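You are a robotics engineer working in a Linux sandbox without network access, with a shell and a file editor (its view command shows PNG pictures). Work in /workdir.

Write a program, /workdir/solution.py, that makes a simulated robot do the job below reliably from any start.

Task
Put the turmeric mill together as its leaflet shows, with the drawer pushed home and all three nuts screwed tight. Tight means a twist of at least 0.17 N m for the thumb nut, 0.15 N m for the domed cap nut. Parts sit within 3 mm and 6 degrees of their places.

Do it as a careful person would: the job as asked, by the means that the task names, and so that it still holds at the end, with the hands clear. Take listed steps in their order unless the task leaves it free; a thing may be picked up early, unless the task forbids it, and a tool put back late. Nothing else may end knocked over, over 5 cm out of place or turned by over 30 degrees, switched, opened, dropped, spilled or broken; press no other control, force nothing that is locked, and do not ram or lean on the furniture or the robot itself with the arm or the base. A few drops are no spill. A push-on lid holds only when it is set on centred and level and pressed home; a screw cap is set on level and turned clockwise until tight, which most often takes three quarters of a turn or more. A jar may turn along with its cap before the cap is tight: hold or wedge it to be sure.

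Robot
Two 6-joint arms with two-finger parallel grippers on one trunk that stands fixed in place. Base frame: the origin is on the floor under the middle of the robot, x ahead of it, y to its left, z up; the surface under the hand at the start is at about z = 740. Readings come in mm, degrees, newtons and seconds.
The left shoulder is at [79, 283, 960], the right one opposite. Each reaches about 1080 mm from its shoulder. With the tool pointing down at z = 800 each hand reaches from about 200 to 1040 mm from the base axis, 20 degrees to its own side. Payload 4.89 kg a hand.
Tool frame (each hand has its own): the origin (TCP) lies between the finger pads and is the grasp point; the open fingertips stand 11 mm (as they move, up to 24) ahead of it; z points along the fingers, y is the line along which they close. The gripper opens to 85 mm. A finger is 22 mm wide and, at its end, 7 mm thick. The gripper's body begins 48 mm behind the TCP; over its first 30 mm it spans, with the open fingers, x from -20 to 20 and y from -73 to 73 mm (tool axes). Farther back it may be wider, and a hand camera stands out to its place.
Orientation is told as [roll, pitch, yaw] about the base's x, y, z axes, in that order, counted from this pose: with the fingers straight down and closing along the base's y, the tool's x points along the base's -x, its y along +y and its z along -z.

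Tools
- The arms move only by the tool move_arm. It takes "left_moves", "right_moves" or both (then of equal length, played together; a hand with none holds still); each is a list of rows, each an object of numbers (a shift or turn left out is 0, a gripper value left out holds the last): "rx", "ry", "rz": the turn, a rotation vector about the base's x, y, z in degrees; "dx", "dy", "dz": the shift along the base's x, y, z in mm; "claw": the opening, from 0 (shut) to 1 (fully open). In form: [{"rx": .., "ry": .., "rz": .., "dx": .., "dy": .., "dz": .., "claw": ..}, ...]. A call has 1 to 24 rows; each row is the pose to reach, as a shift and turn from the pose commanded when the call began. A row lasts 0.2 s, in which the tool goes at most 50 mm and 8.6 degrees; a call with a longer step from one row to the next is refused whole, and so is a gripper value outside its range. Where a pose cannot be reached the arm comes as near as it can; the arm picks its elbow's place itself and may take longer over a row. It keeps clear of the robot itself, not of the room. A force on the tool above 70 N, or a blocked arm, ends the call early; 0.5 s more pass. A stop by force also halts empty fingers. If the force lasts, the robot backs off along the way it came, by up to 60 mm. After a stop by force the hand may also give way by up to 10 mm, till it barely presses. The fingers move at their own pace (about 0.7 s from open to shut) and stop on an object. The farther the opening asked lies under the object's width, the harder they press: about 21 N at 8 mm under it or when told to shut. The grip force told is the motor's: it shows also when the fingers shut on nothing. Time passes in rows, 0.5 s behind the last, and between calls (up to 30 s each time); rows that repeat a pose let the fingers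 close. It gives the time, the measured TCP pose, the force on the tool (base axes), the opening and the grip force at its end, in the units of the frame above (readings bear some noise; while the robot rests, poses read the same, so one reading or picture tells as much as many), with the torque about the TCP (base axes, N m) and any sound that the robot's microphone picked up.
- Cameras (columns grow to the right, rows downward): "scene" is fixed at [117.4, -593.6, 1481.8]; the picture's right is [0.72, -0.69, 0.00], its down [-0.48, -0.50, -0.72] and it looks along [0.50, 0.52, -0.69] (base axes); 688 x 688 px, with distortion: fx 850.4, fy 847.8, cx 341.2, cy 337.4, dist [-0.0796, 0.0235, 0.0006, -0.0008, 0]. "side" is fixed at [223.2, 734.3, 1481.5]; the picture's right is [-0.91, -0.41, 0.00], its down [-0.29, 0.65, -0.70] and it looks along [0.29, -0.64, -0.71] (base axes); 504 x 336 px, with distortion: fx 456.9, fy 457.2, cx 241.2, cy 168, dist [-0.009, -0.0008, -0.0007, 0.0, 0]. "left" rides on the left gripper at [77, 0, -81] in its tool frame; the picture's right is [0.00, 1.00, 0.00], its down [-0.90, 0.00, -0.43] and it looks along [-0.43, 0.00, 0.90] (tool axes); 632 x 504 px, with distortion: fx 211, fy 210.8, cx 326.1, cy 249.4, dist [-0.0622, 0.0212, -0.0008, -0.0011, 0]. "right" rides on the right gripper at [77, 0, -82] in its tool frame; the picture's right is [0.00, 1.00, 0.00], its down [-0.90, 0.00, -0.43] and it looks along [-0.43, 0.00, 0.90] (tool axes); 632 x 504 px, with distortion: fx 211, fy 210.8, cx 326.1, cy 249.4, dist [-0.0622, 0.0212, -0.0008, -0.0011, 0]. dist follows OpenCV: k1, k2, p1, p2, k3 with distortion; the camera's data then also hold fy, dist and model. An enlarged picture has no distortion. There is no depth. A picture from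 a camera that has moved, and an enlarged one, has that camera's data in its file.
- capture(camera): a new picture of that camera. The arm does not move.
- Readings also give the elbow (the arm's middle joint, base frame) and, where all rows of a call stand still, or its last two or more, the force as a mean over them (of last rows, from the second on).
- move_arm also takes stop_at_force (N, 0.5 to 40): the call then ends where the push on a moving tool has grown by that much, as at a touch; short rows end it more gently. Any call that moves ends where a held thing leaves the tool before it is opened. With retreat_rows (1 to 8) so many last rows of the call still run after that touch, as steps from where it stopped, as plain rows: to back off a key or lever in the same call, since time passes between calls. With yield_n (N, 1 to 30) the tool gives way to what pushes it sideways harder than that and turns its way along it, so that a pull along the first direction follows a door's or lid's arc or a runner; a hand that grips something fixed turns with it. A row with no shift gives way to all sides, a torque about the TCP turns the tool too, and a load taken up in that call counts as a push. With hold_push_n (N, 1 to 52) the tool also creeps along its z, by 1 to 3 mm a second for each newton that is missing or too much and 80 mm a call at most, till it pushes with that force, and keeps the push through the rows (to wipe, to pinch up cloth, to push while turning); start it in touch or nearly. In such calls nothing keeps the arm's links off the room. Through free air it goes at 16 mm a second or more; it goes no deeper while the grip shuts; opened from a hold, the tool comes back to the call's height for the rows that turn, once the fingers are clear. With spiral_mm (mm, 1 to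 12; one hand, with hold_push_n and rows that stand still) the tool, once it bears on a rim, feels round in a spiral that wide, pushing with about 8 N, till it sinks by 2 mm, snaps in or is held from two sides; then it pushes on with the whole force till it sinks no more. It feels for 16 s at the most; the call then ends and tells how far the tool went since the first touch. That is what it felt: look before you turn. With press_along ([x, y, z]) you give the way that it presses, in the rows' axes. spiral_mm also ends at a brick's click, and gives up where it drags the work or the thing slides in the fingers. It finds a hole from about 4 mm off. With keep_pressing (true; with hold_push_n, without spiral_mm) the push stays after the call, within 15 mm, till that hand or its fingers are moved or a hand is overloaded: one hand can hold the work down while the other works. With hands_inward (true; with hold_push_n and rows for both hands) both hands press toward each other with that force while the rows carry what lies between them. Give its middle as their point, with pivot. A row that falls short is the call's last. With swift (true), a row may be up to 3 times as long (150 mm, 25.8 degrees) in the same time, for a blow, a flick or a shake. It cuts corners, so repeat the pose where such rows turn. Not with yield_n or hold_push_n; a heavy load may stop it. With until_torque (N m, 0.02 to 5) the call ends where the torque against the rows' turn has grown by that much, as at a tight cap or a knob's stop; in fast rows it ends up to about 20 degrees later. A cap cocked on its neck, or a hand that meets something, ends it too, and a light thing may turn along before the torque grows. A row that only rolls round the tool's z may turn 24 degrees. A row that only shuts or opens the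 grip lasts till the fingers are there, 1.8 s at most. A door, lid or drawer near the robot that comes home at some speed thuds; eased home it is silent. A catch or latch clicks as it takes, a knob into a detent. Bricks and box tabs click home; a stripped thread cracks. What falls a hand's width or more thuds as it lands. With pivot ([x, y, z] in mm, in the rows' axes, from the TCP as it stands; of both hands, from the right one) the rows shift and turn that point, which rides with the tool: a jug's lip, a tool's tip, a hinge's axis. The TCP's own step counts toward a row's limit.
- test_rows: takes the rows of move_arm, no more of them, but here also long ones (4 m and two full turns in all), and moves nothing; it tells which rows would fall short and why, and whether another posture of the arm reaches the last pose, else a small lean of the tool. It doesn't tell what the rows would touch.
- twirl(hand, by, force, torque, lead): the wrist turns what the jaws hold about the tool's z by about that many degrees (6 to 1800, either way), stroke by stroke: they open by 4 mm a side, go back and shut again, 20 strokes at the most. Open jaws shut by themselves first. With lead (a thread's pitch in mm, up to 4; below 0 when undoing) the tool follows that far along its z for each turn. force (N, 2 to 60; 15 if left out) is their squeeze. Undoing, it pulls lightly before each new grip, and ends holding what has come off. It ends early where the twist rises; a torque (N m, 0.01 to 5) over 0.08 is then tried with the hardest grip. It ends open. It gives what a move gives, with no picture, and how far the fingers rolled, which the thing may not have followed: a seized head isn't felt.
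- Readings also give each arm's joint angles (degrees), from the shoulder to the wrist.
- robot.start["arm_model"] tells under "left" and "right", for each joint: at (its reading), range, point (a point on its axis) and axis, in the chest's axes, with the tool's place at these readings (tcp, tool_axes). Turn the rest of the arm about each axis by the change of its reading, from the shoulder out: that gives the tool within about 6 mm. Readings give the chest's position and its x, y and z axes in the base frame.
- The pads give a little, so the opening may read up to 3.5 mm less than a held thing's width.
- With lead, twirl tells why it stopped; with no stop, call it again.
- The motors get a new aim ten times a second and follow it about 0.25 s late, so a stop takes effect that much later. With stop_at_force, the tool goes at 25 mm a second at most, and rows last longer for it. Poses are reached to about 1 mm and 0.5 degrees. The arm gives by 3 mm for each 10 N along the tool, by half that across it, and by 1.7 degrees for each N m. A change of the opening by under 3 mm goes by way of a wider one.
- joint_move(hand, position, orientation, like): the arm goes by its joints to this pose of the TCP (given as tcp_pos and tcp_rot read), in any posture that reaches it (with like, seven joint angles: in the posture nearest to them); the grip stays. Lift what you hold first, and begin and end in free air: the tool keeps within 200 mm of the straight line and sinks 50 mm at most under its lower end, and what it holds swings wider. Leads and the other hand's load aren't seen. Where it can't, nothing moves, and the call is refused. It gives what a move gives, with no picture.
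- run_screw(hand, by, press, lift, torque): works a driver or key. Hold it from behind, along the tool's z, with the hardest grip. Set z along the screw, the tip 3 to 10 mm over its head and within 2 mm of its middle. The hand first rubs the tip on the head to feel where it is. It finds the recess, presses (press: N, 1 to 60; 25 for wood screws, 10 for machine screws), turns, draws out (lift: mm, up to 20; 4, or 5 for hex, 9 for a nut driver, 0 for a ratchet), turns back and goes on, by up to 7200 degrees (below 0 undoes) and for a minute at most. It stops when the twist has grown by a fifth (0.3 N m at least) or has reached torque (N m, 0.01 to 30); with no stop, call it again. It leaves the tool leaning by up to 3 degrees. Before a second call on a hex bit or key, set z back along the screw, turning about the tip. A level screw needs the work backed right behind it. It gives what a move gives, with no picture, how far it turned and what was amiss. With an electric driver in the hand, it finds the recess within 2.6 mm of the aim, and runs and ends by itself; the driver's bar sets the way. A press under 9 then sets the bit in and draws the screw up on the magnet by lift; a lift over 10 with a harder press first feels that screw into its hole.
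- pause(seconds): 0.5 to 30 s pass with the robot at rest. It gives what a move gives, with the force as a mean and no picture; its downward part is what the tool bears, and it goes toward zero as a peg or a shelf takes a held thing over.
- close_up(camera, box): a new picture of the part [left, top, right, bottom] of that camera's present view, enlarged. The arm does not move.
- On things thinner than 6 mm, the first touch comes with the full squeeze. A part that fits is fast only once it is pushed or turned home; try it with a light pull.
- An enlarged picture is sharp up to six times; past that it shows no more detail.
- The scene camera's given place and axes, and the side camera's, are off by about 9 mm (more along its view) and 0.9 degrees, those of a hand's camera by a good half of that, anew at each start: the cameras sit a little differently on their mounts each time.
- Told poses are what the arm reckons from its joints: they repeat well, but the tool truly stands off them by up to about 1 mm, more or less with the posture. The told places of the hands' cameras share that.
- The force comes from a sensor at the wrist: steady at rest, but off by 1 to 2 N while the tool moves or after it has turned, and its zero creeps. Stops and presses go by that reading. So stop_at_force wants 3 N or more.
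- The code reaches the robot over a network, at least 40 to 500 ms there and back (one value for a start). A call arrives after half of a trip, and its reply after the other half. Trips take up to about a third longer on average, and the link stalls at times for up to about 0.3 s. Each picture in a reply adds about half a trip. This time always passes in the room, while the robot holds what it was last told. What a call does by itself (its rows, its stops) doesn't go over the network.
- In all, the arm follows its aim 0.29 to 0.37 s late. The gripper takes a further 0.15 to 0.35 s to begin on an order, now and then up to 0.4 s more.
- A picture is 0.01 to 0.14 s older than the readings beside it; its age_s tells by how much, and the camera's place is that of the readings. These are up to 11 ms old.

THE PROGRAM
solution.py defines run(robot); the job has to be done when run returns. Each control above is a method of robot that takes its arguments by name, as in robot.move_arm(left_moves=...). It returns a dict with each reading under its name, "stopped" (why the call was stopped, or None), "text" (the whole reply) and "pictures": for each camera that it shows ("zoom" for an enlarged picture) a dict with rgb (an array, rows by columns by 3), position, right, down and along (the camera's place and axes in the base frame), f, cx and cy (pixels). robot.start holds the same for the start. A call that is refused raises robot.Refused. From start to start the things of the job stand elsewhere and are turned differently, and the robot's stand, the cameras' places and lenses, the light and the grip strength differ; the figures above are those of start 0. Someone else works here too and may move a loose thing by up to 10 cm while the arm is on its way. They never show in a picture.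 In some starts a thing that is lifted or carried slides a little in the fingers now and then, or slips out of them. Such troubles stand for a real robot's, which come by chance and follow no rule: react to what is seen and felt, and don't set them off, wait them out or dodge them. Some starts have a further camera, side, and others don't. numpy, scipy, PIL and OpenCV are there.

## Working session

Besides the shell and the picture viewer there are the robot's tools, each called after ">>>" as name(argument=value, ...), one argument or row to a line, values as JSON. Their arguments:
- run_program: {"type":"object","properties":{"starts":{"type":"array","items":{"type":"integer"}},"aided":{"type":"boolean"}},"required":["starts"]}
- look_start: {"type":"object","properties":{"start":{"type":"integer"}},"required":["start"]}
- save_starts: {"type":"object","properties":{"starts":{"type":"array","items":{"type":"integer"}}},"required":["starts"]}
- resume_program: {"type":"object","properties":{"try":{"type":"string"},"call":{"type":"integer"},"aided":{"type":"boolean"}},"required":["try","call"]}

Start 0 reads:
clock: 0.0
left_tcp_pos: [652.9, 367.8, 1036.8]
left_tcp_rot: [0.0, 0.1, 0.0]
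left_contact_force: [0.0, 0.0, 0.0]
left_ft_torque: [0.0, 0.0, 0.0]
left_width: 85.3
left_gripper_force: 0.0
left_joint angles: [-8.0, 13.6, 0.0, 90.4, 103.8, 90.0, -7.9]
left_elbow: [160.0, 427.2, 1373.1]
right_tcp_pos: [535.2, -167.9, 1077.2]
right_tcp_rot: [0.0, 0.0, 0.0]
right_contact_force: [0.0, 0.0, 0.0]
right_ft_torque: [0.0, 0.0, 0.0]
right_width: 85.3
right_gripper_force: 0.1
right_joint angles: [13.5, 4.6, 0.0, 94.8, 99.5, 90.1, 13.6]
right_elbow: [92.1, -405.0, 1384.1]
chest position: [-0.2, -0.2, 960.0]
chest axes: [[1.0, 0.0, 0.0], [0.0, 1.0, 0.0], [0.0, 0.0, 1.0]]
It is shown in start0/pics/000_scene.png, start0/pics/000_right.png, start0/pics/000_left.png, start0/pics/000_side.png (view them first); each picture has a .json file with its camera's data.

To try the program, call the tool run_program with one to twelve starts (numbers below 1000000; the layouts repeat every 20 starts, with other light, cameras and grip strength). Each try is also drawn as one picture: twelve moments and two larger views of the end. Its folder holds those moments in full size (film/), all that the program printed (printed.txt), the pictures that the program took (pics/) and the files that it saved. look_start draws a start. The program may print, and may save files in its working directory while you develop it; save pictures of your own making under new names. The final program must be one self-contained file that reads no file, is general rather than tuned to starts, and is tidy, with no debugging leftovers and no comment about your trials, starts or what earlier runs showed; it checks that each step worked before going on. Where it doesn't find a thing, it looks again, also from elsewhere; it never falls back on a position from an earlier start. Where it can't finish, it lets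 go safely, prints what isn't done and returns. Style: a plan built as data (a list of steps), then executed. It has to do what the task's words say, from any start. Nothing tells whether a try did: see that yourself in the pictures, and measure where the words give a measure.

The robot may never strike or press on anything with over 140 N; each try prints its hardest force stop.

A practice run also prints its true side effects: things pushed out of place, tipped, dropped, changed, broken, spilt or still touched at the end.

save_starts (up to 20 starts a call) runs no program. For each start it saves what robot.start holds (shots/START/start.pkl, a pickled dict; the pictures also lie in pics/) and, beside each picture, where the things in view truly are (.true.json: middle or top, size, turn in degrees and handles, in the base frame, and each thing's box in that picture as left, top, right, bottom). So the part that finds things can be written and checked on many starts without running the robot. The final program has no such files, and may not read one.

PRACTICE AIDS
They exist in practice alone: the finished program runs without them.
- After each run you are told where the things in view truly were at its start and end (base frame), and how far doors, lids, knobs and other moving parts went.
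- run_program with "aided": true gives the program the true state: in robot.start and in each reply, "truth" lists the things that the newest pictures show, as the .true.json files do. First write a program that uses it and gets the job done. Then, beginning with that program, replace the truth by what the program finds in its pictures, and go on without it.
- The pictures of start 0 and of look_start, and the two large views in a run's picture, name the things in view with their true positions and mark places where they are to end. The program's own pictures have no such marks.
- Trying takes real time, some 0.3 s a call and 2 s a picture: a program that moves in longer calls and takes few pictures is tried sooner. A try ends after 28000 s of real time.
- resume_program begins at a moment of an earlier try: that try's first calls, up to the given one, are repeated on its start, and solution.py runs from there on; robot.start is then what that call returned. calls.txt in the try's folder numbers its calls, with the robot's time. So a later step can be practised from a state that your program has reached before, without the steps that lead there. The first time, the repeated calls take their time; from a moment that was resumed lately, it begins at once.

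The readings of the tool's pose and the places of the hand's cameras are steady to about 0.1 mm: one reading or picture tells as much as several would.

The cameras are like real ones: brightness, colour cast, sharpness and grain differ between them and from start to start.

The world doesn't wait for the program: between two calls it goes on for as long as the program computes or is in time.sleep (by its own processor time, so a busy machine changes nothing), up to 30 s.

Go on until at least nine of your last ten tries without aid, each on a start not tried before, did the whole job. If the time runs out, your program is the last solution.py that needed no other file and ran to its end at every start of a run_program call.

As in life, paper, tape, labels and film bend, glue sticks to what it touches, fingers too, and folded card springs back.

```bash
cd /workdir; ls -laR . | head -100; nproc; free -g; python3 -c "import numpy, scipy, cv2, PIL; print(numpy.__version__, scipy.__version__, cv2.__version__, PIL.__version__)"
```

```text
.:
total 16
drwxr-xr-x  4 agent agent 4096 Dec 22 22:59 .
drwxr-xr-x 22 root  root  4096 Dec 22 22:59 ..
drwxr-xr-x  2 agent agent 4096 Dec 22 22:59 pics
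drwxr-xr-x  3 agent agent 4096 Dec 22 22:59 start0

./pics:
total 8
drwxr-xr-x 2 agent agent 4096 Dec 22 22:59 .
drwxr-xr-x 4 agent agent 4096 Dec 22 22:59 ..

./start0:
total 12
drwxr-xr-x 3 agent agent 4096 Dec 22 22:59 .
drwxr-xr-x 4 agent agent 4096 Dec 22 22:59 ..
drwxr-xr-x 2 agent agent 4096 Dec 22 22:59 pics

./start0/pics:
total 1776
drwxr-xr-x 2 agent agent   4096 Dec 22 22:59 .
drwxr-xr-x 3 agent agent   4096 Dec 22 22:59 ..
-rw-r--r-- 1 agent agent    275 Jan  1  1970 000_left.json
-rw-r--r-- 1 agent agent 469256 Jan  1  1970 000_left.png
-rw-r--r-- 1 agent agent    270 Jan  1  1970 000_right.json
-rw-r--r-- 1 agent agent 406587 Jan  1  1970 000_right.png
-rw-r--r-- 1 agent agent    276 Jan  1  1970 000_scene.json
-rw-r--r-- 1 agent agent 644757 Jan  1  1970 000_scene.png
-rw-r--r-- 1 agent agent    270 Jan  1  1970 000_side.json
-rw-r--r-- 1 agent agent 262415 Jan  1  1970 000_side.png
2
               total        used        free      shared  buff/cache   available
Mem:               3           0           3           0           0           3
Swap:              0           0           0
2.3.5 1.16.1 4.12.0 12.3.0
```

View /workdir/start0/pics/000_scene.png

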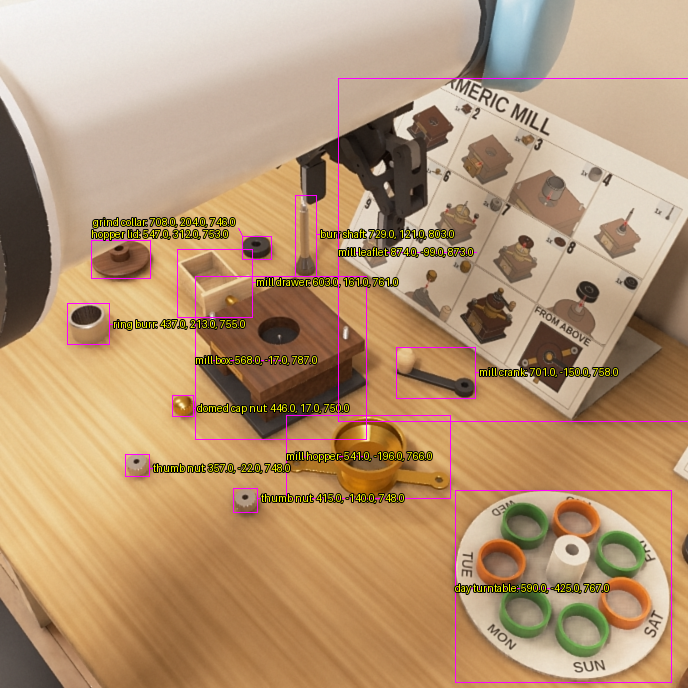

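View /workdir/start0/pics/000_right.png

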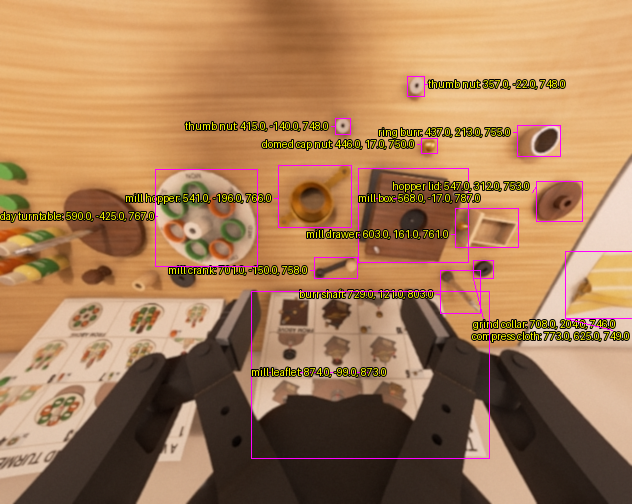

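View /workdir/start0/pics/000_left.png

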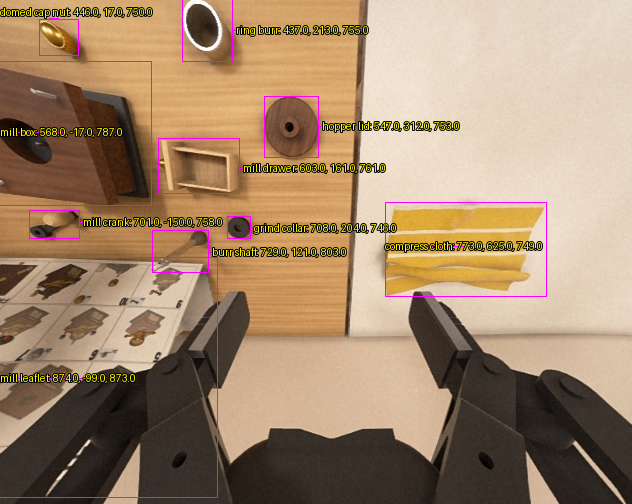

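View /workdir/start0/pics/000_side.png

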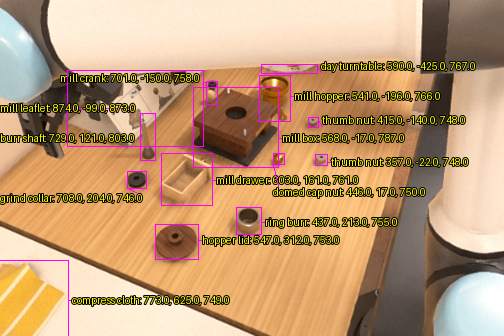

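>>> save_starts(
  starts=[0,1,2,3,4,5,6,7,8,9,10,11,12,13,14,15,16,17,18,19],
)

```text
shots/0: start.pkl, pics/000_scene.true.json, pics/000_right.true.json, pics/000_left.true.json, pics/000_side.true.json
shots/1: start.pkl, pics/000_scene.true.json, pics/000_right.true.json, pics/000_left.true.json, pics/000_side.true.json
shots/2: start.pkl, pics/000_scene.true.json, pics/000_right.true.json, pics/000_left.true.json, pics/000_side.true.json
shots/3: start.pkl, pics/000_scene.true.json, pics/000_right.true.json, pics/000_left.true.json, pics/000_side.true.json
shots/4: start.pkl, pics/000_scene.true.json, pics/000_right.true.json, pics/000_left.true.json, pics/000_side.true.json
shots/5: start.pkl, pics/000_scene.true.json, pics/000_right.true.json, pics/000_left.true.json, pics/000_side.true.json
shots/6: start.pkl, pics/000_scene.true.json, pics/000_right.true.json, pics/000_left.true.json, pics/000_side.true.json
shots/7: start.pkl, pics/000_scene.true.json, pics/000_right.true.json, pics/000_left.true.json, pics/000_side.true.json
shots/8: start.pkl, pics/000_scene.true.json, pics/000_right.true.json, pics/000_left.true.json, pics/000_side.true.json
shots/9: start.pkl, pics/000_scene.true.json, pics/000_right.true.json, pics/000_left.true.json, pics/000_side.true.json
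shots/10: start.pkl, pics/000_scene.true.json, pics/000_right.true.json, pics/000_left.true.json, pics/000_side.true.json
shots/11: start.pkl, pics/000_scene.true.json, pics/000_right.true.json, pics/000_left.true.json, pics/000_side.true.json
shots/12: start.pkl, pics/000_scene.true.json, pics/000_right.true.json, pics/000_left.true.json, pics/000_side.true.json
shots/13: start.pkl, pics/000_scene.true.json, pics/000_right.true.json, pics/000_left.true.json, pics/000_side.true.json
shots/14: start.pkl, pics/000_scene.true.json, pics/000_right.true.json, pics/000_left.true.json, pics/000_side.true.json
shots/15: start.pkl, pics/000_scene.true.json, pics/000_right.true.json, pics/000_left.true.json, pics/000_side.true.json
shots/16: start.pkl, pics/000_scene.true.json, pics/000_right.true.json, pics/000_left.true.json, pics/000_side.true.json
shots/17: start.pkl, pics/000_scene.true.json, pics/000_right.true.json, pics/000_left.true.json, pics/000_side.true.json
shots/18: start.pkl, pics/000_scene.true.json, pics/000_right.true.json, pics/000_left.true.json, pics/000_side.true.json
shots/19: start.pkl, pics/000_scene.true.json, pics/000_right.true.json, pics/000_left.true.json, pics/000_side.true.json
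```

```bash
cd /workdir; cat start0/pics/*.json; pip list 2>/dev/null | head -50; which gcc g++ cc
```

```text
{"position": [576.5, 367.8, 1118.5], "right": [-0.0008, 1.0, -0.0011], "down": [0.9028, 0.0012, 0.4299], "along": [0.4299, -0.0007, -0.9028], "f": 211.0, "cx": 326.1, "cy": 249.4, "fy": 210.8, "dist": [-0.0622, 0.0212, -0.0008, -0.0011, 0], "model": "radial", "age_s": 0.035}{"position": [457.7, -167.8, 1158.3], "right": [0.0006, 1.0, -0.0015], "down": [0.902, 0.0, 0.4318], "along": [0.4318, -0.0015, -0.902], "f": 211.0, "cx": 326.1, "cy": 249.4, "fy": 210.8, "dist": [-0.0622, 0.0212, -0.0008, -0.0011, 0], "model": "radial", "age_s": 0.033}{"position": [117.4, -593.6, 1481.8], "right": [0.7242, -0.6896, 0.0], "down": [-0.4785, -0.5025, -0.7201], "along": [0.4966, 0.5215, -0.6939], "f": 850.4, "cx": 341.2, "cy": 337.4, "fy": 847.8, "dist": [-0.0796, 0.0235, 0.0006, -0.0008, 0], "model": "radial", "age_s": 0.081}{"position": [223.2, 734.3, 1481.5], "right": [-0.9133, -0.4074, 0.0], "down": [-0.2909, 0.6522, -0.7], "along": [0.2852, -0.6393, -0.7141], "f": 456.9, "cx": 241.2, "cy": 168.0, "fy": 457.2, "dist": [-0.009, -0.0008, -0.0007, 0.0, 0], "model": "radial", "age_s": 0.074}which: no gcc in (/usr/local/sbin:/usr/local/bin:/usr/sbin:/usr/bin:/sbin:/bin)
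which: no g++ in (/usr/local/sbin:/usr/local/bin:/usr/sbin:/usr/bin:/sbin:/bin)
which: no cc in (/usr/local/sbin:/usr/local/bin:/usr/sbin:/usr/bin:/sbin:/bin)
```

```bash
cd /workdir; ls shots/0 shots/0/pics; cat shots/0/pics/000_scene.true.json; echo; python3 -c "
import pickle
d=pickle.load(open('shots/0/start.pkl','rb'))
for k,v in d.items():
    if k=='pictures':
        for c,p in v.items(): print(c,{a:(b.shape if a=='rgb' else b) for a,b in p.items()})
    else: print(k,v)
"
```

```text
shots/0:
pics
start.pkl

shots/0/pics:
000_left.json
000_left.png
000_left.true.json
000_right.json
000_right.png
000_right.true.json
000_scene.json
000_scene.png
000_scene.true.json
000_side.json
000_side.png
000_side.true.json
{"time_s": 0.0, "things": [{"name": "mill box", "centre": [568.0, -17.0, 787.0], "size": [150.0, 150.0, 94.0], "yaw": -97.0, "tilt": 0, "foot_top_z": [740.0, 834.0], "box": [195, 276, 366, 439]}, {"name": "mill drawer", "centre": [603.0, 161.0, 761.0], "size": [72.0, 112.0, 43.0], "yaw": -9.0, "tilt": 0, "foot_top_z": [740.0, 783.0], "box": [177, 249, 252, 317]}, {"name": "ring burr", "centre": [437.0, 213.0, 755.0], "size": [48.0, 48.0, 30.0], "yaw": 56.0, "tilt": 0, "foot_top_z": [740.0, 770.0], "box": [67, 303, 109, 344]}, {"name": "burr shaft", "centre": [729.0, 121.0, 803.0], "size": [30.0, 28.0, 126.0], "yaw": -95.0, "tilt": 0, "foot_top_z": [740.0, 866.0], "box": [295, 195, 316, 276]}, {"name": "mill hopper", "centre": [541.0, -196.0, 766.0], "size": [135.0, 135.0, 52.0], "yaw": -96.0, "tilt": 0, "foot_top_z": [740.0, 792.0], "box": [286, 415, 450, 498]}, {"name": "hopper lid", "centre": [547.0, 312.0, 753.0], "size": [82.0, 82.0, 26.0], "yaw": 160.0, "tilt": 0, "foot_top_z": [740.0, 766.0], "box": [91, 240, 150, 278]}, {"name": "grind collar", "centre":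 [708.0, 204.0, 746.0], "size": [40.0, 38.0, 13.0], "yaw": -127.0, "tilt": 0, "foot_top_z": [740.0, 753.0], "box": [242, 236, 271, 259]}, {"name": "mill crank", "centre": [701.0, -150.0, 758.0], "size": [101.0, 24.0, 37.0], "yaw": 114.0, "tilt": 0, "foot_top_z": [740.0, 777.0], "box": [396, 347, 475, 398]}, {"name": "thumb nut", "centre": [357.0, -22.0, 748.0], "size": [24.0, 23.0, 16.0], "yaw": 46.0, "tilt": 0, "foot_top_z": [740.0, 756.0], "box": [125, 454, 149, 476]}, {"name": "thumb nut", "centre": [415.0, -140.0, 748.0], "size": [24.0, 23.0, 16.0], "yaw": 44.0, "tilt": 0, "foot_top_z": [740.0, 756.0], "box": [233, 488, 257, 512]}, {"name": "domed cap nut", "centre": [446.0, 17.0, 750.0], "size": [24.0, 23.0, 21.0], "yaw": -54.0, "tilt": 0, "foot_top_z": [740.0, 761.0], "box": [172, 395, 193, 416]}, {"name": "compress cloth", "centre": [773.0, 625.0, 749.0], "corners": [[662.0, 769.0, 741.0], [669.0, 489.0, 741.0], [868.0, 497.0, 741.0], [856.0, 767.0, 744.0]], "top_z": 774.0, "own_corners": [[662.0, 769.0, 741.0], [856.0, 767.0, 744.0], [868.0, 497.0, 741.0], [669.0, 489.0, 741.0]], "lies_open": 0.45}, {"name": "day turntable", "centre": [590.0, -425.0, 767.0], "size": [212.0, 212.0, 54.0], "yaw": -90.0, "tilt": 0, "foot_top_z": [740.0, 794.0], "box": [455, 490, 671, 682]}, {"name": "mill leaflet", "centre": [874.0, -99.0, 873.0], "size": [420.0, 193.0, 265.0], "yaw": -92.0, "tilt": 0, "foot_top_z": [740.0, 1005.0], "box": [338, 78, 698, 421]}]}
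stopped None
text clock: 0.0
left_tcp_pos: [652.9, 367.8, 1036.8]
left_tcp_rot: [0.0, 0.1, 0.0]
left_contact_force: [0.0, 0.0, 0.0]
left_ft_torque: [0.0, 0.0, 0.0]
left_width: 85.3
left_gripper_force: 0.0
left_joint angles: [-8.0, 13.6, 0.0, 90.4, 103.8, 90.0, -7.9]
left_elbow: [160.0, 427.2, 1373.1]
right_tcp_pos: [535.2, -167.9, 1077.2]
right_tcp_rot: [0.0, 0.0, 0.0]
right_contact_force: [0.0, 0.0, 0.0]
right_ft_torque: [0.0, 0.0, 0.0]
right_width: 85.3
right_gripper_force: 0.1
right_joint angles: [13.5, 4.6, 0.0, 94.8, 99.5, 90.1, 13.6]
right_elbow: [92.1, -405.0, 1384.1]
chest position: [-0.2, -0.2, 960.0]
chest axes: [[1.0, 0.0, 0.0], [0.0, 1.0, 0.0], [0.0, 0.0, 1.0]]
clock 0.0
left_tcp_pos [652.9, 367.8, 1036.8]
left_tcp_rot [0.0, 0.1, 0.0]
left_contact_force [0.0, 0.0, 0.0]
left_ft_torque [0.0, 0.0, 0.0]
left_width 85.3
left_gripper_force 0.0
left_joint angles [-8.0, 13.6, 0.0, 90.4, 103.8, 90.0, -7.9]
left_elbow [160.0, 427.2, 1373.1]
right_tcp_pos [535.2, -167.9, 1077.2]
right_tcp_rot [0.0, 0.0, 0.0]
right_contact_force [0.0, 0.0, 0.0]
right_ft_torque [0.0, 0.0, 0.0]
right_width 85.3
right_gripper_force 0.1
right_joint angles [13.5, 4.6, 0.0, 94.8, 99.5, 90.1, 13.6]
right_elbow [92.1, -405.0, 1384.1]
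chest position [-0.2, -0.2, 960.0]
chest axes [[1.0, 0.0, 0.0], [0.0, 1.0, 0.0], [0.0, 0.0, 1.0]]
scene {'position': array([ 117.4, -593.6, 1481.8]), 'right': array([ 0.7242, -0.6896,  0.    ]), 'down': array([-0.4785, -0.5025, -0.7201]), 'along': array([ 0.4966,  0.5215, -0.6939]), 'f': 850.4, 'cx': 341.2, 'cy': 337.4, 'fy': 847.8, 'dist': array([-0.0796,  0.0235,  0.0006, -0.0008,  0.    ]), 'model': 'radial', 'age_s': 0.081, 'rgb': (688, 688, 3)}
right {'position': array([ 457.7, -167.8, 1158.3]), 'right': array([ 6.0e-04,  1.0e+00, -1.5e-03]), 'down': array([0.902 , 0.    , 0.4318]), 'along': array([ 0.4318, -0.0015, -0.902 ]), 'f': 211.0, 'cx': 326.1, 'cy': 249.4, 'fy': 210.8, 'dist': array([-0.0622,  0.0212, -0.0008, -0.0011,  0.    ]), 'model': 'radial', 'age_s': 0.033, 'rgb': (504, 632, 3)}
left {'position': array([ 576.5,  367.8, 1118.5]), 'right': array([-8.0e-04,  1.0e+00, -1.1e-03]), 'down': array([0.9028, 0.0012, 0.4299]), 'along': array([ 4.299e-01, -7.000e-04, -9.028e-01]), 'f': 211.0, 'cx': 326.1, 'cy': 249.4, 'fy': 210.8, 'dist': array([-0.0622,  0.0212, -0.0008, -0.0011,  0.    ]), 'model': 'radial', 'age_s': 0.035, 'rgb': (504, 632, 3)}
side {'position': array([ 223.2,  734.3, 1481.5]), 'right': array([-0.9133, -0.4074,  0.    ]), 'down': array([-0.2909,  0.6522, -0.7   ]), 'along': array([ 0.2852, -0.6393, -0.7141]), 'f': 456.9, 'cx': 241.2, 'cy': 168.0, 'fy': 457.2, 'dist': array([-0.009 , -0.0008, -0.0007,  0.    ,  0.    ]), 'model': 'radial', 'age_s': 0.074, 'rgb': (336, 504, 3)}
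arm_model {'left': {'at': [-7.98, 13.55, 0.0, 90.36, 103.85, 89.99, -7.94], 'range': [[-170.0, 170.0], [-95.0, 112.0], [0.0, 0.0], [2.0, 164.0], [-66.0, 273.0], [-170.0, 170.0], [-175.0, 175.0]], 'point': [[60.0, 420.0, 0.0], [79.2, 283.3, 0.0], [79.2, 283.3, 0.0], [159.6, 426.9, 413.2], [536.4, 479.7, 318.9], [554.1, 354.0, 318.9], [653.0, 367.8, 218.8]], 'axis': [[0.0, 0.0, -1.0], [-0.1389, 0.9903, 0.0], [0.0, 0.0, 0.0], [-0.1389, 0.9903, 0.0], [0.1389, -0.9903, 0.0], [0.9903, 0.1389, -0.0011], [0.001, 0.0003, 1.0]], 'slides': [False, False, False, False, False, False, False], 'tcp': [652.8, 367.8, 76.8], 'tool_axes': [[-1.0, -0.0008, 0.001], [-0.0008, 1.0, -0.0003], [-0.001, -0.0003, -1.0]]}, 'right': {'at': [13.55, 4.61, 0.0, 94.83, 99.48, 90.06, 13.58], 'range': [[-170.0, 170.0], [-95.0, 112.0], [0.0, 0.0], [2.0, 164.0], [-66.0, 273.0], [-170.0, 170.0], [-175.0, 175.0]], 'point': [[60.0, -420.0, 0.0], [27.7, -285.8, 0.0], [27.7, -285.8, 0.0], [91.6, -405.2, 423.6], [467.5, -314.6, 359.3], [437.8, -191.1, 359.3], [535.1, -167.8, 259.4]], 'axis': [[0.0, 0.0, 1.0], [-0.2343, 0.9722, 0.0], [0.0, 0.0, 0.0], [-0.2343, 0.9722, 0.0], [0.2343, -0.9722, 0.0], [-0.9722, -0.2343, -0.0006], [0.0008, -0.0009, -1.0]], 'slides': [False, False, False, False, False, False, False], 'tcp': [535.2, -167.9, 117.3], 'tool_axes': [[-1.0, 0.0006, -0.0008], [0.0006, 1.0, -0.0009], [0.0008, -0.0009, -1.0]]}}
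```

```bash
cd /workdir; mkdir -p my; python3 -c "
import pickle, json, glob, numpy as np, cv2
for s in range(20):
    d=pickle.load(open(f'shots/{s}/start.pkl','rb'))
    th={}
    for c in ['scene','right','left','side']:
        for t in json.load(open(f'shots/{s}/pics/000_{c}.true.json'))['things']:
            th[(t['name'],tuple(t['centre']))]=t
    print('==',s,d['left_tcp_pos'],d['right_tcp_pos'],d['chest position'],d['pictures']['scene']['position'],d['pictures']['scene']['f'],d['pictures']['scene']['rgb'].shape,d['pictures']['left']['f'],d['pictures']['left']['rgb'].shape)
    for k in sorted(th):
        t=th[k]; print('   ',t['name'],t['centre'],t.get('size'),t.get('yaw'),t.get('tilt'),t.get('foot_top_z'))
" > my/truth.txt; head -150 my/truth.txt
python3 -c "
import pickle, numpy as np, cv2
ims=[]
for s in range(20):
    d=pickle.load(open(f'shots/{s}/start.pkl','rb'))
    im=d['pictures']['scene']['rgb'][:,:,::-1].copy()
    im=cv2.resize(im,(600,600)); cv2.putText(im,str(s),(10,40),0,1.2,(255,0,0),3)
    ims.append(im)
for k in range(0,20,6):
    g=ims[k:k+6]
    while len(g)<6: g.append(np.zeros_like(ims[0]))
    cv2.imwrite(f'my/scenes{k}.jpg',np.vstack([np.hstack(g[:3]),np.hstack(g[3:])]))
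"
```

```text
== 0 [652.9, 367.8, 1036.8] [535.2, -167.9, 1077.2] [-0.2, -0.2, 960.0] [ 117.4 -593.6 1481.8] 850.4 (688, 688, 3) 211.0 (504, 632, 3)
    burr shaft [729.0, 121.0, 803.0] [30.0, 28.0, 126.0] -95.0 0 [740.0, 866.0]
    compress cloth [773.0, 625.0, 749.0] None None None None
    day turntable [590.0, -425.0, 767.0] [212.0, 212.0, 54.0] -90.0 0 [740.0, 794.0]
    domed cap nut [446.0, 17.0, 750.0] [24.0, 23.0, 21.0] -54.0 0 [740.0, 761.0]
    grind collar [708.0, 204.0, 746.0] [40.0, 38.0, 13.0] -127.0 0 [740.0, 753.0]
    hopper lid [547.0, 312.0, 753.0] [82.0, 82.0, 26.0] 160.0 0 [740.0, 766.0]
    mill box [568.0, -17.0, 787.0] [150.0, 150.0, 94.0] -97.0 0 [740.0, 834.0]
    mill crank [701.0, -150.0, 758.0] [101.0, 24.0, 37.0] 114.0 0 [740.0, 777.0]
    mill drawer [603.0, 161.0, 761.0] [72.0, 112.0, 43.0] -9.0 0 [740.0, 783.0]
    mill hopper [541.0, -196.0, 766.0] [135.0, 135.0, 52.0] -96.0 0 [740.0, 792.0]
    mill leaflet [874.0, -99.0, 873.0] [420.0, 193.0, 265.0] -92.0 0 [740.0, 1005.0]
    ring burr [437.0, 213.0, 755.0] [48.0, 48.0, 30.0] 56.0 0 [740.0, 770.0]
    thumb nut [357.0, -22.0, 748.0] [24.0, 23.0, 16.0] 46.0 0 [740.0, 756.0]
    thumb nut [415.0, -140.0, 748.0] [24.0, 23.0, 16.0] 44.0 0 [740.0, 756.0]
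== 1 [641.0, 85.1, 1013.5] [635.9, -449.5, 1091.6] [-0.0, 0.1, 960.0] [ 239.5 -792.  1438.1] 617.4 (688, 688, 3) 211.0 (504, 632, 3)
    bearing ring [775.0, -615.0, 746.0] [56.0, 56.0, 12.0] -90.0 0 [740.0, 752.0]
    burr shaft [777.0, -25.0, 803.0] [30.0, 28.0, 126.0] -71.0 0 [740.0, 866.0]
    carousel foot [640.0, -740.0, 815.0] [150.0, 150.0, 150.0] -90.0 0 [740.0, 889.0]
    column sleeve [772.0, -692.0, 764.0] [28.0, 27.0, 49.0] -90.0 0 [740.0, 789.0]
    day turntable [640.0, -525.0, 767.0] [212.0, 212.0, 54.0] -90.0 0 [740.0, 794.0]
    domed cap nut [486.0, -241.0, 750.0] [24.0, 23.0, 21.0] -75.0 0 [740.0, 761.0]
    grind collar [422.0, -142.0, 746.0] [40.0, 38.0, 13.0] -90.0 0 [740.0, 753.0]
    hopper lid [389.0, 64.0, 753.0] [82.0, 82.0, 26.0] -94.0 0 [740.0, 766.0]
    mill box [606.0, -118.0, 787.0] [150.0, 150.0, 94.0] -94.0 0 [740.0, 834.0]
    mill crank [753.0, -232.0, 758.0] [101.0, 24.0, 37.0] -86.0 0 [740.0, 777.0]
    mill drawer [637.0, 83.0, 761.0] [72.0, 112.0, 43.0] -76.0 0 [740.0, 783.0]
    mill hopper [646.0, -312.0, 766.0] [135.0, 135.0, 52.0] -92.0 0 [740.0, 792.0]
    mill leaflet [924.0, -115.0, 873.0] [420.0, 193.0, 265.0] -90.0 0 [740.0, 1005.0]
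    ring burr [755.0, 79.0, 755.0] [48.0, 48.0, 30.0] -18.0 0 [740.0, 770.0]
    thumb nut [721.0, -8.0, 748.0] [24.0, 23.0, 16.0] -147.0 0 [740.0, 756.0]
    thumb nut [722.0, -88.0, 748.0] [24.0, 23.0, 16.0] -50.0 0 [740.0, 756.0]
== 2 [543.1, 138.7, 1075.5] [574.1, -407.8, 1098.4] [-0.1, 0.1, 960.2] [ 855.8  381.1 1582.7] 644.8 (688, 688, 3) 211.0 (504, 632, 3)
    burr shaft [730.0, 87.0, 803.0] [30.0, 28.0, 126.0] -88.0 0 [740.0, 866.0]
    day turntable [690.0, -475.0, 767.0] [212.0, 212.0, 54.0] -90.0 0 [740.0, 794.0]
    domed cap nut [510.0, -116.0, 750.0] [24.0, 23.0, 21.0] -145.0 0 [740.0, 761.0]
    grind collar [802.0, 108.0, 746.0] [40.0, 38.0, 13.0] -23.0 0 [740.0, 753.0]
    hopper lid [552.0, 232.0, 753.0] [82.0, 82.0, 26.0] -168.0 0 [740.0, 766.0]
    mill box [649.0, -73.0, 787.0] [150.0, 150.0, 94.0] -92.0 0 [740.0, 834.0]
    mill crank [830.0, -215.0, 758.0] [101.0, 24.0, 37.0] -113.0 0 [740.0, 777.0]
    mill drawer [523.0, 79.0, 761.0] [72.0, 112.0, 43.0] -103.0 0 [740.0, 783.0]
    mill hopper [708.0, -275.0, 766.0] [135.0, 135.0, 52.0] -93.0 0 [740.0, 792.0]
    ring burr [790.0, -34.0, 755.0] [48.0, 48.0, 30.0] 120.0 0 [740.0, 770.0]
    thumb nut [495.0, -290.0, 748.0] [24.0, 23.0, 16.0] -5.0 0 [740.0, 756.0]
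    thumb nut [561.0, -223.0, 748.0] [24.0, 23.0, 16.0] -71.0 0 [740.0, 756.0]
== 3 [545.7, 127.6, 1042.2] [521.2, -377.9, 1086.7] [0.1, -0.0, 960.0] [ 462.5  603.  1445.5] 624.6 (688, 688, 3) 211.0 (504, 632, 3)
    burr shaft [807.0, -51.0, 803.0] [30.0, 28.0, 126.0] -121.0 0 [740.0, 866.0]
    day turntable [690.0, -525.0, 767.0] [212.0, 212.0, 54.0] -90.0 0 [740.0, 794.0]
    domed cap nut [519.0, -71.0, 750.0] [24.0, 23.0, 21.0] 166.0 0 [740.0, 761.0]
    grind collar [578.0, 79.0, 746.0] [40.0, 38.0, 13.0] -53.0 0 [740.0, 753.0]
    hopper lid [674.0, 198.0, 753.0] [82.0, 82.0, 26.0] -154.0 0 [740.0, 766.0]
    mill box [668.0, -109.0, 787.0] [150.0, 150.0, 94.0] -103.0 0 [740.0, 834.0]
    mill crank [818.0, -227.0, 758.0] [101.0, 24.0, 37.0] -76.0 0 [740.0, 777.0]
    mill drawer [702.0, 63.0, 761.0] [72.0, 112.0, 43.0] 167.0 0 [740.0, 783.0]
    mill hopper [702.0, -303.0, 766.0] [135.0, 135.0, 52.0] -90.0 0 [740.0, 792.0]
    ring burr [491.0, -2.0, 755.0] [48.0, 48.0, 30.0] -20.0 0 [740.0, 770.0]
    thumb nut [498.0, -175.0, 748.0] [24.0, 23.0, 16.0] 51.0 0 [740.0, 756.0]
    thumb nut [550.0, -337.0, 748.0] [24.0, 23.0, 16.0] -21.0 0 [740.0, 756.0]
== 4 [644.7, 242.9, 1074.9] [666.7, -284.7, 1069.0] [0.1, -0.1, 960.0] [ 938.9  592.4 1467.9] 659.5 (688, 688, 3) 211.0 (504, 632, 3)
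    bearing ring [825.0, -515.0, 746.0] [56.0, 56.0, 12.0] -90.0 0 [740.0, 752.0]
    burr shaft [798.0, 71.0, 803.0] [30.0, 28.0, 126.0] -68.0 0 [740.0, 866.0]
    day turntable [690.0, -425.0, 767.0] [212.0, 212.0, 54.0] -90.0 0 [740.0, 794.0]
    domed cap nut [511.0, -66.0, 750.0] [24.0, 23.0, 21.0] -15.0 0 [740.0, 761.0]
    grind collar [760.0, 325.0, 746.0] [40.0, 38.0, 13.0] -42.0 0 [740.0, 753.0]
    hopper lid [482.0, 100.0, 753.0] [82.0, 82.0, 26.0] -71.0 0 [740.0, 766.0]
    mill box [663.0, -31.0, 787.0] [150.0, 150.0, 94.0] -89.0 0 [740.0, 834.0]
    mill crank [820.0, -206.0, 758.0] [101.0, 24.0, 37.0] 79.0 0 [740.0, 777.0]
    mill drawer [542.0, 275.0, 761.0] [72.0, 112.0, 43.0] 164.0 0 [740.0, 783.0]
    mill hopper [707.0, -199.0, 766.0] [135.0, 135.0, 52.0] -90.0 0 [740.0, 792.0]
    ring burr [703.0, 189.0, 755.0] [48.0, 48.0, 30.0] 44.0 0 [740.0, 770.0]
    thumb nut [518.0, 1.0, 748.0] [24.0, 23.0, 16.0] -77.0 0 [740.0, 756.0]
    thumb nut [776.0, -12.0, 748.0] [24.0, 23.0, 16.0] 120.0 0 [740.0, 756.0]
== 5 [581.3, 414.9, 1077.4] [549.5, -114.3, 1067.1] [0.1, 0.1, 960.2] [ 893.5 -418.4 1507.5] 639.4 (688, 688, 3) 211.0 (504, 632, 3)
    burr shaft [784.0, 241.0, 803.0] [30.0, 28.0, 126.0] -60.0 0 [740.0, 866.0]
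    day turntable [690.0, -325.0, 767.0] [212.0, 212.0, 54.0] -90.0 0 [740.0, 794.0]
    domed cap nut [816.0, -94.0, 750.0] [24.0, 23.0, 21.0] 4.0 0 [740.0, 761.0]
    grind collar [757.0, 361.0, 746.0] [40.0, 38.0, 13.0] -43.0 0 [740.0, 753.0]
    hopper lid [553.0, 272.0, 753.0] [82.0, 82.0, 26.0] -115.0 0 [740.0, 766.0]
    mill box [643.0, 107.0, 787.0] [150.0, 150.0, 94.0] -86.0 0 [740.0, 834.0]
    mill crank [448.0, 32.0, 758.0] [101.0, 24.0, 37.0] 88.0 0 [740.0, 777.0]
    mill drawer [424.0, 183.0, 761.0] [72.0, 112.0, 43.0] 29.0 0 [740.0, 783.0]
    mill hopper [697.0, -92.0, 766.0] [135.0, 135.0, 52.0] -73.0 0 [740.0, 792.0]
    ring burr [649.0, 447.0, 755.0] [48.0, 48.0, 30.0] -37.0 0 [740.0, 770.0]
    thumb nut [527.0, -208.0, 748.0] [24.0, 23.0, 16.0] -178.0 0 [740.0, 756.0]
    thumb nut [818.0, 59.0, 748.0] [24.0, 23.0, 16.0] -134.0 0 [740.0, 756.0]
== 6 [536.9, 158.8, 1014.8] [548.0, -366.1, 1082.9] [-0.0, -0.1, 959.9] [ -82.9  874.  1511.2] 850.4 (688, 688, 3) 211.0 (504, 632, 3)
    bearing ring [775.0, -515.0, 746.0] [56.0, 56.0, 12.0] -90.0 0 [740.0, 752.0]
    burr shaft [751.0, 136.0, 803.0] [30.0, 28.0, 126.0] -80.0 0 [740.0, 866.0]
    carousel foot [640.0, -640.0, 815.0] [150.0, 150.0, 150.0] -90.0 0 [740.0, 889.0]
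    column sleeve [772.0, -592.0, 764.0] [28.0, 27.0, 49.0] -90.0 0 [740.0, 789.0]
    day turntable [640.0, -425.0, 767.0] [212.0, 212.0, 54.0] -90.0 0 [740.0, 794.0]
    domed cap nut [395.0, -283.0, 750.0] [24.0, 23.0, 21.0] -134.0 0 [740.0, 761.0]
    grind collar [769.0, -6.0, 746.0] [40.0, 38.0, 13.0] 151.0 0 [740.0, 753.0]
    hopper lid [557.0, 322.0, 753.0] [82.0, 82.0, 26.0] 87.0 0 [740.0, 766.0]
    mill box [631.0, -25.0, 787.0] [150.0, 150.0, 94.0] -83.0 0 [740.0, 834.0]
    mill crank [731.0, -191.0, 758.0] [101.0, 24.0, 37.0] -106.0 0 [740.0, 777.0]
    mill drawer [532.0, 115.0, 761.0] [72.0, 112.0, 43.0] -88.0 0 [740.0, 783.0]
    mill hopper [592.0, -217.0, 766.0] [135.0, 135.0, 52.0] -76.0 0 [740.0, 792.0]
    ring burr [515.0, 218.0, 755.0] [48.0, 48.0, 30.0] 79.0 0 [740.0, 770.0]
    thumb nut [413.0, -176.0, 748.0] [24.0, 23.0, 16.0] 156.0 0 [740.0, 756.0]
    thumb nut [471.0, -33.0, 748.0] [24.0, 23.0, 16.0] 36.0 0 [740.0, 756.0]
== 7 [650.2, 251.3, 1090.2] [504.4, -243.5, 1044.9] [-0.1, -0.1, 959.9] [-103.2 1034.2 1608.2] 850.4 (688, 688, 3) 211.0 (504, 632, 3)
    bearing ring [725.0, -465.0, 746.0] [56.0, 56.0, 12.0] -90.0 0 [740.0, 752.0]
    burr shaft [665.0, 34.0, 803.0] [30.0, 28.0, 126.0] -92.0 0 [740.0, 866.0]
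    day turntable [590.0, -375.0, 767.0] [212.0, 212.0, 54.0] -90.0 0 [740.0, 794.0]
    domed cap nut [477.0, -205.0, 750.0] [24.0, 23.0, 21.0] 78.0 0 [740.0, 761.0]
    grind collar [332.0, 173.0, 746.0] [40.0, 38.0, 13.0] -152.0 0 [740.0, 753.0]
    hopper lid [591.0, 367.0, 753.0] [82.0, 82.0, 26.0] -128.0 0 [740.0, 766.0]
    mill box [543.0, 41.0, 787.0] [150.0, 150.0, 94.0] -98.0 0 [740.0, 834.0]
    mill crank [700.0, 240.0, 758.0] [101.0, 24.0, 37.0] 117.0 0 [740.0, 777.0]
    mill drawer [581.0, 227.0, 761.0] [72.0, 112.0, 43.0] 15.0 0 [740.0, 783.0]
    mill hopper [589.0, -161.0, 766.0] [135.0, 135.0, 52.0] -77.0 0 [740.0, 792.0]
    mill leaflet [864.0, 71.0, 873.0] [420.0, 193.0, 265.0] -94.0 0 [740.0, 1005.0]
    ring burr [474.0, 250.0, 755.0] [48.0, 48.0, 30.0] 53.0 0 [740.0, 770.0]
    thumb nut [702.0, -46.0, 748.0] [24.0, 23.0, 16.0] -106.0 0 [740.0, 756.0]
    thumb nut [715.0, -233.0, 748.0] [24.0, 23.0, 16.0] -28.0 0 [740.0, 756.0]
== 8 [635.1, 307.8, 1098.6] [520.0, -208.3, 1051.6] [0.1, -0.0, 960.1] [ 682.8 -421.  1586.2] 660.4 (688, 688, 3) 211.0 (504, 632, 3)
    burr shaft [788.0, 93.0, 803.0] [30.0, 28.0, 126.0] -95.0 0 [740.0, 866.0]
    day turntable [690.0, -375.0, 767.0] [212.0, 212.0, 54.0] -90.0 0 [740.0, 794.0]
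    domed cap nut [523.0, -200.0, 750.0] [24.0, 23.0, 21.0] -7.0 0 [740.0, 761.0]
    grind collar [584.0, 366.0, 746.0] [40.0, 38.0, 13.0] 114.0 0 [740.0, 753.0]
    hopper lid [778.0, 376.0, 753.0] [82.0, 82.0, 26.0] 42.0 0 [740.0, 766.0]
    mill box [654.0, 14.0, 787.0] [150.0, 150.0, 94.0] -90.0 0 [740.0, 834.0]
    mill crank [798.0, -31.0, 758.0] [101.0, 24.0, 37.0] 110.0 0 [740.0, 777.0]
    mill drawer [463.0, 13.0, 761.0] [72.0, 112.0, 43.0] -66.0 0 [740.0, 783.0]
    mill hopper [653.0, -159.0, 766.0] [135.0, 135.0, 52.0] -90.0 0 [740.0, 792.0]
    ring burr [661.0, 195.0, 755.0] [48.0, 48.0, 30.0] -168.0 0 [740.0, 770.0]
    thumb nut [517.0, -123.0, 748.0] [24.0, 23.0, 16.0] 85.0 0 [740.0, 756.0]
    thumb nut [787.0, -149.0, 748.0] [24.0, 23.0, 16.0] 49.0 0 [740.0, 756.0]
== 9 [557.4, 253.4, 1113.8] [574.5, -208.3, 1064.9] [0.1, 0.1, 960.0] [ 151.2 -693.8 1411.3] 575.1 (688, 688, 3) 211.0 (504, 632, 3)
    burr shaft [647.0, -3.0, 803.0] [30.0, 28.0, 126.0] -69.0 0 [740.0, 866.0]
    day turntable [590.0, -475.0, 767.0] [212.0, 212.0, 54.0] -90.0 0 [740.0, 794.0]
    domed cap nut [533.0, -243.0, 750.0] [24.0, 23.0, 21.0] -62.0 0 [740.0, 761.0]
    grind collar [411.0, 144.0, 746.0] [40.0, 38.0, 13.0] 84.0 0 [740.0, 753.0]
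    hopper lid [574.0, 230.0, 753.0] [82.0, 82.0, 26.0] 108.0 0 [740.0, 766.0]
    mill box [467.0, -67.0, 787.0] [150.0, 150.0, 94.0] -89.0 0 [740.0, 834.0]
    mill crank [711.0, -104.0, 758.0] [101.0, 24.0, 37.0] -98.0 0 [740.0, 777.0]
    mill drawer [540.0, 65.0, 761.0] [72.0, 112.0, 43.0] 88.0 0 [740.0, 783.0]
    mill hopper [648.0, -265.0, 766.0] [135.0, 135.0, 52.0] -105.0 0 [740.0, 792.0]
    mill leaflet [873.0, -126.0, 873.0] [420.0, 193.0, 265.0] -88.0 0 [740.0, 1005.0]
    ring burr [429.0, 231.0, 755.0] [48.0, 48.0, 30.0] 155.0 0 [740.0, 770.0]
    thumb nut [490.0, -175.0, 748.0] [24.0, 23.0, 16.0] -61.0 0 [740.0, 756.0]
    thumb nut [636.0, 95.0, 748.0] [24.0, 23.0, 16.0] 66.0 0 [740.0, 756.0]
== 10 [551.6, 100.8, 1093.2] [488.9, -360.9, 1067.8] [-0.1, 0.0, 959.9] [ 423.2 -832.4 1415.2] 555.9 (688, 688, 3) 211.0 (504, 632, 3)
    burr shaft [751.0, 47.0, 803.0] [30.0, 28.0, 126.0] -110.0 0 [740.0, 866.0]
    day turntable [690.0, -525.0, 767.0] [212.0, 212.0, 54.0] -90.0 0 [740.0, 794.0]
    domed cap nut [488.0, -375.0, 750.0] [24.0, 23.0, 21.0] -119.0 0 [740.0, 761.0]
    grind collar [653.0, -53.0, 746.0] [40.0, 38.0, 13.0] 177.0 0 [740.0, 753.0]
    hopper lid [508.0, 151.0, 753.0] [82.0, 82.0, 26.0] 16.0 0 [740.0, 766.0]
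    mill box [459.0, -49.0, 787.0] [150.0, 150.0, 94.0] 72.0 0 [740.0, 834.0]
```

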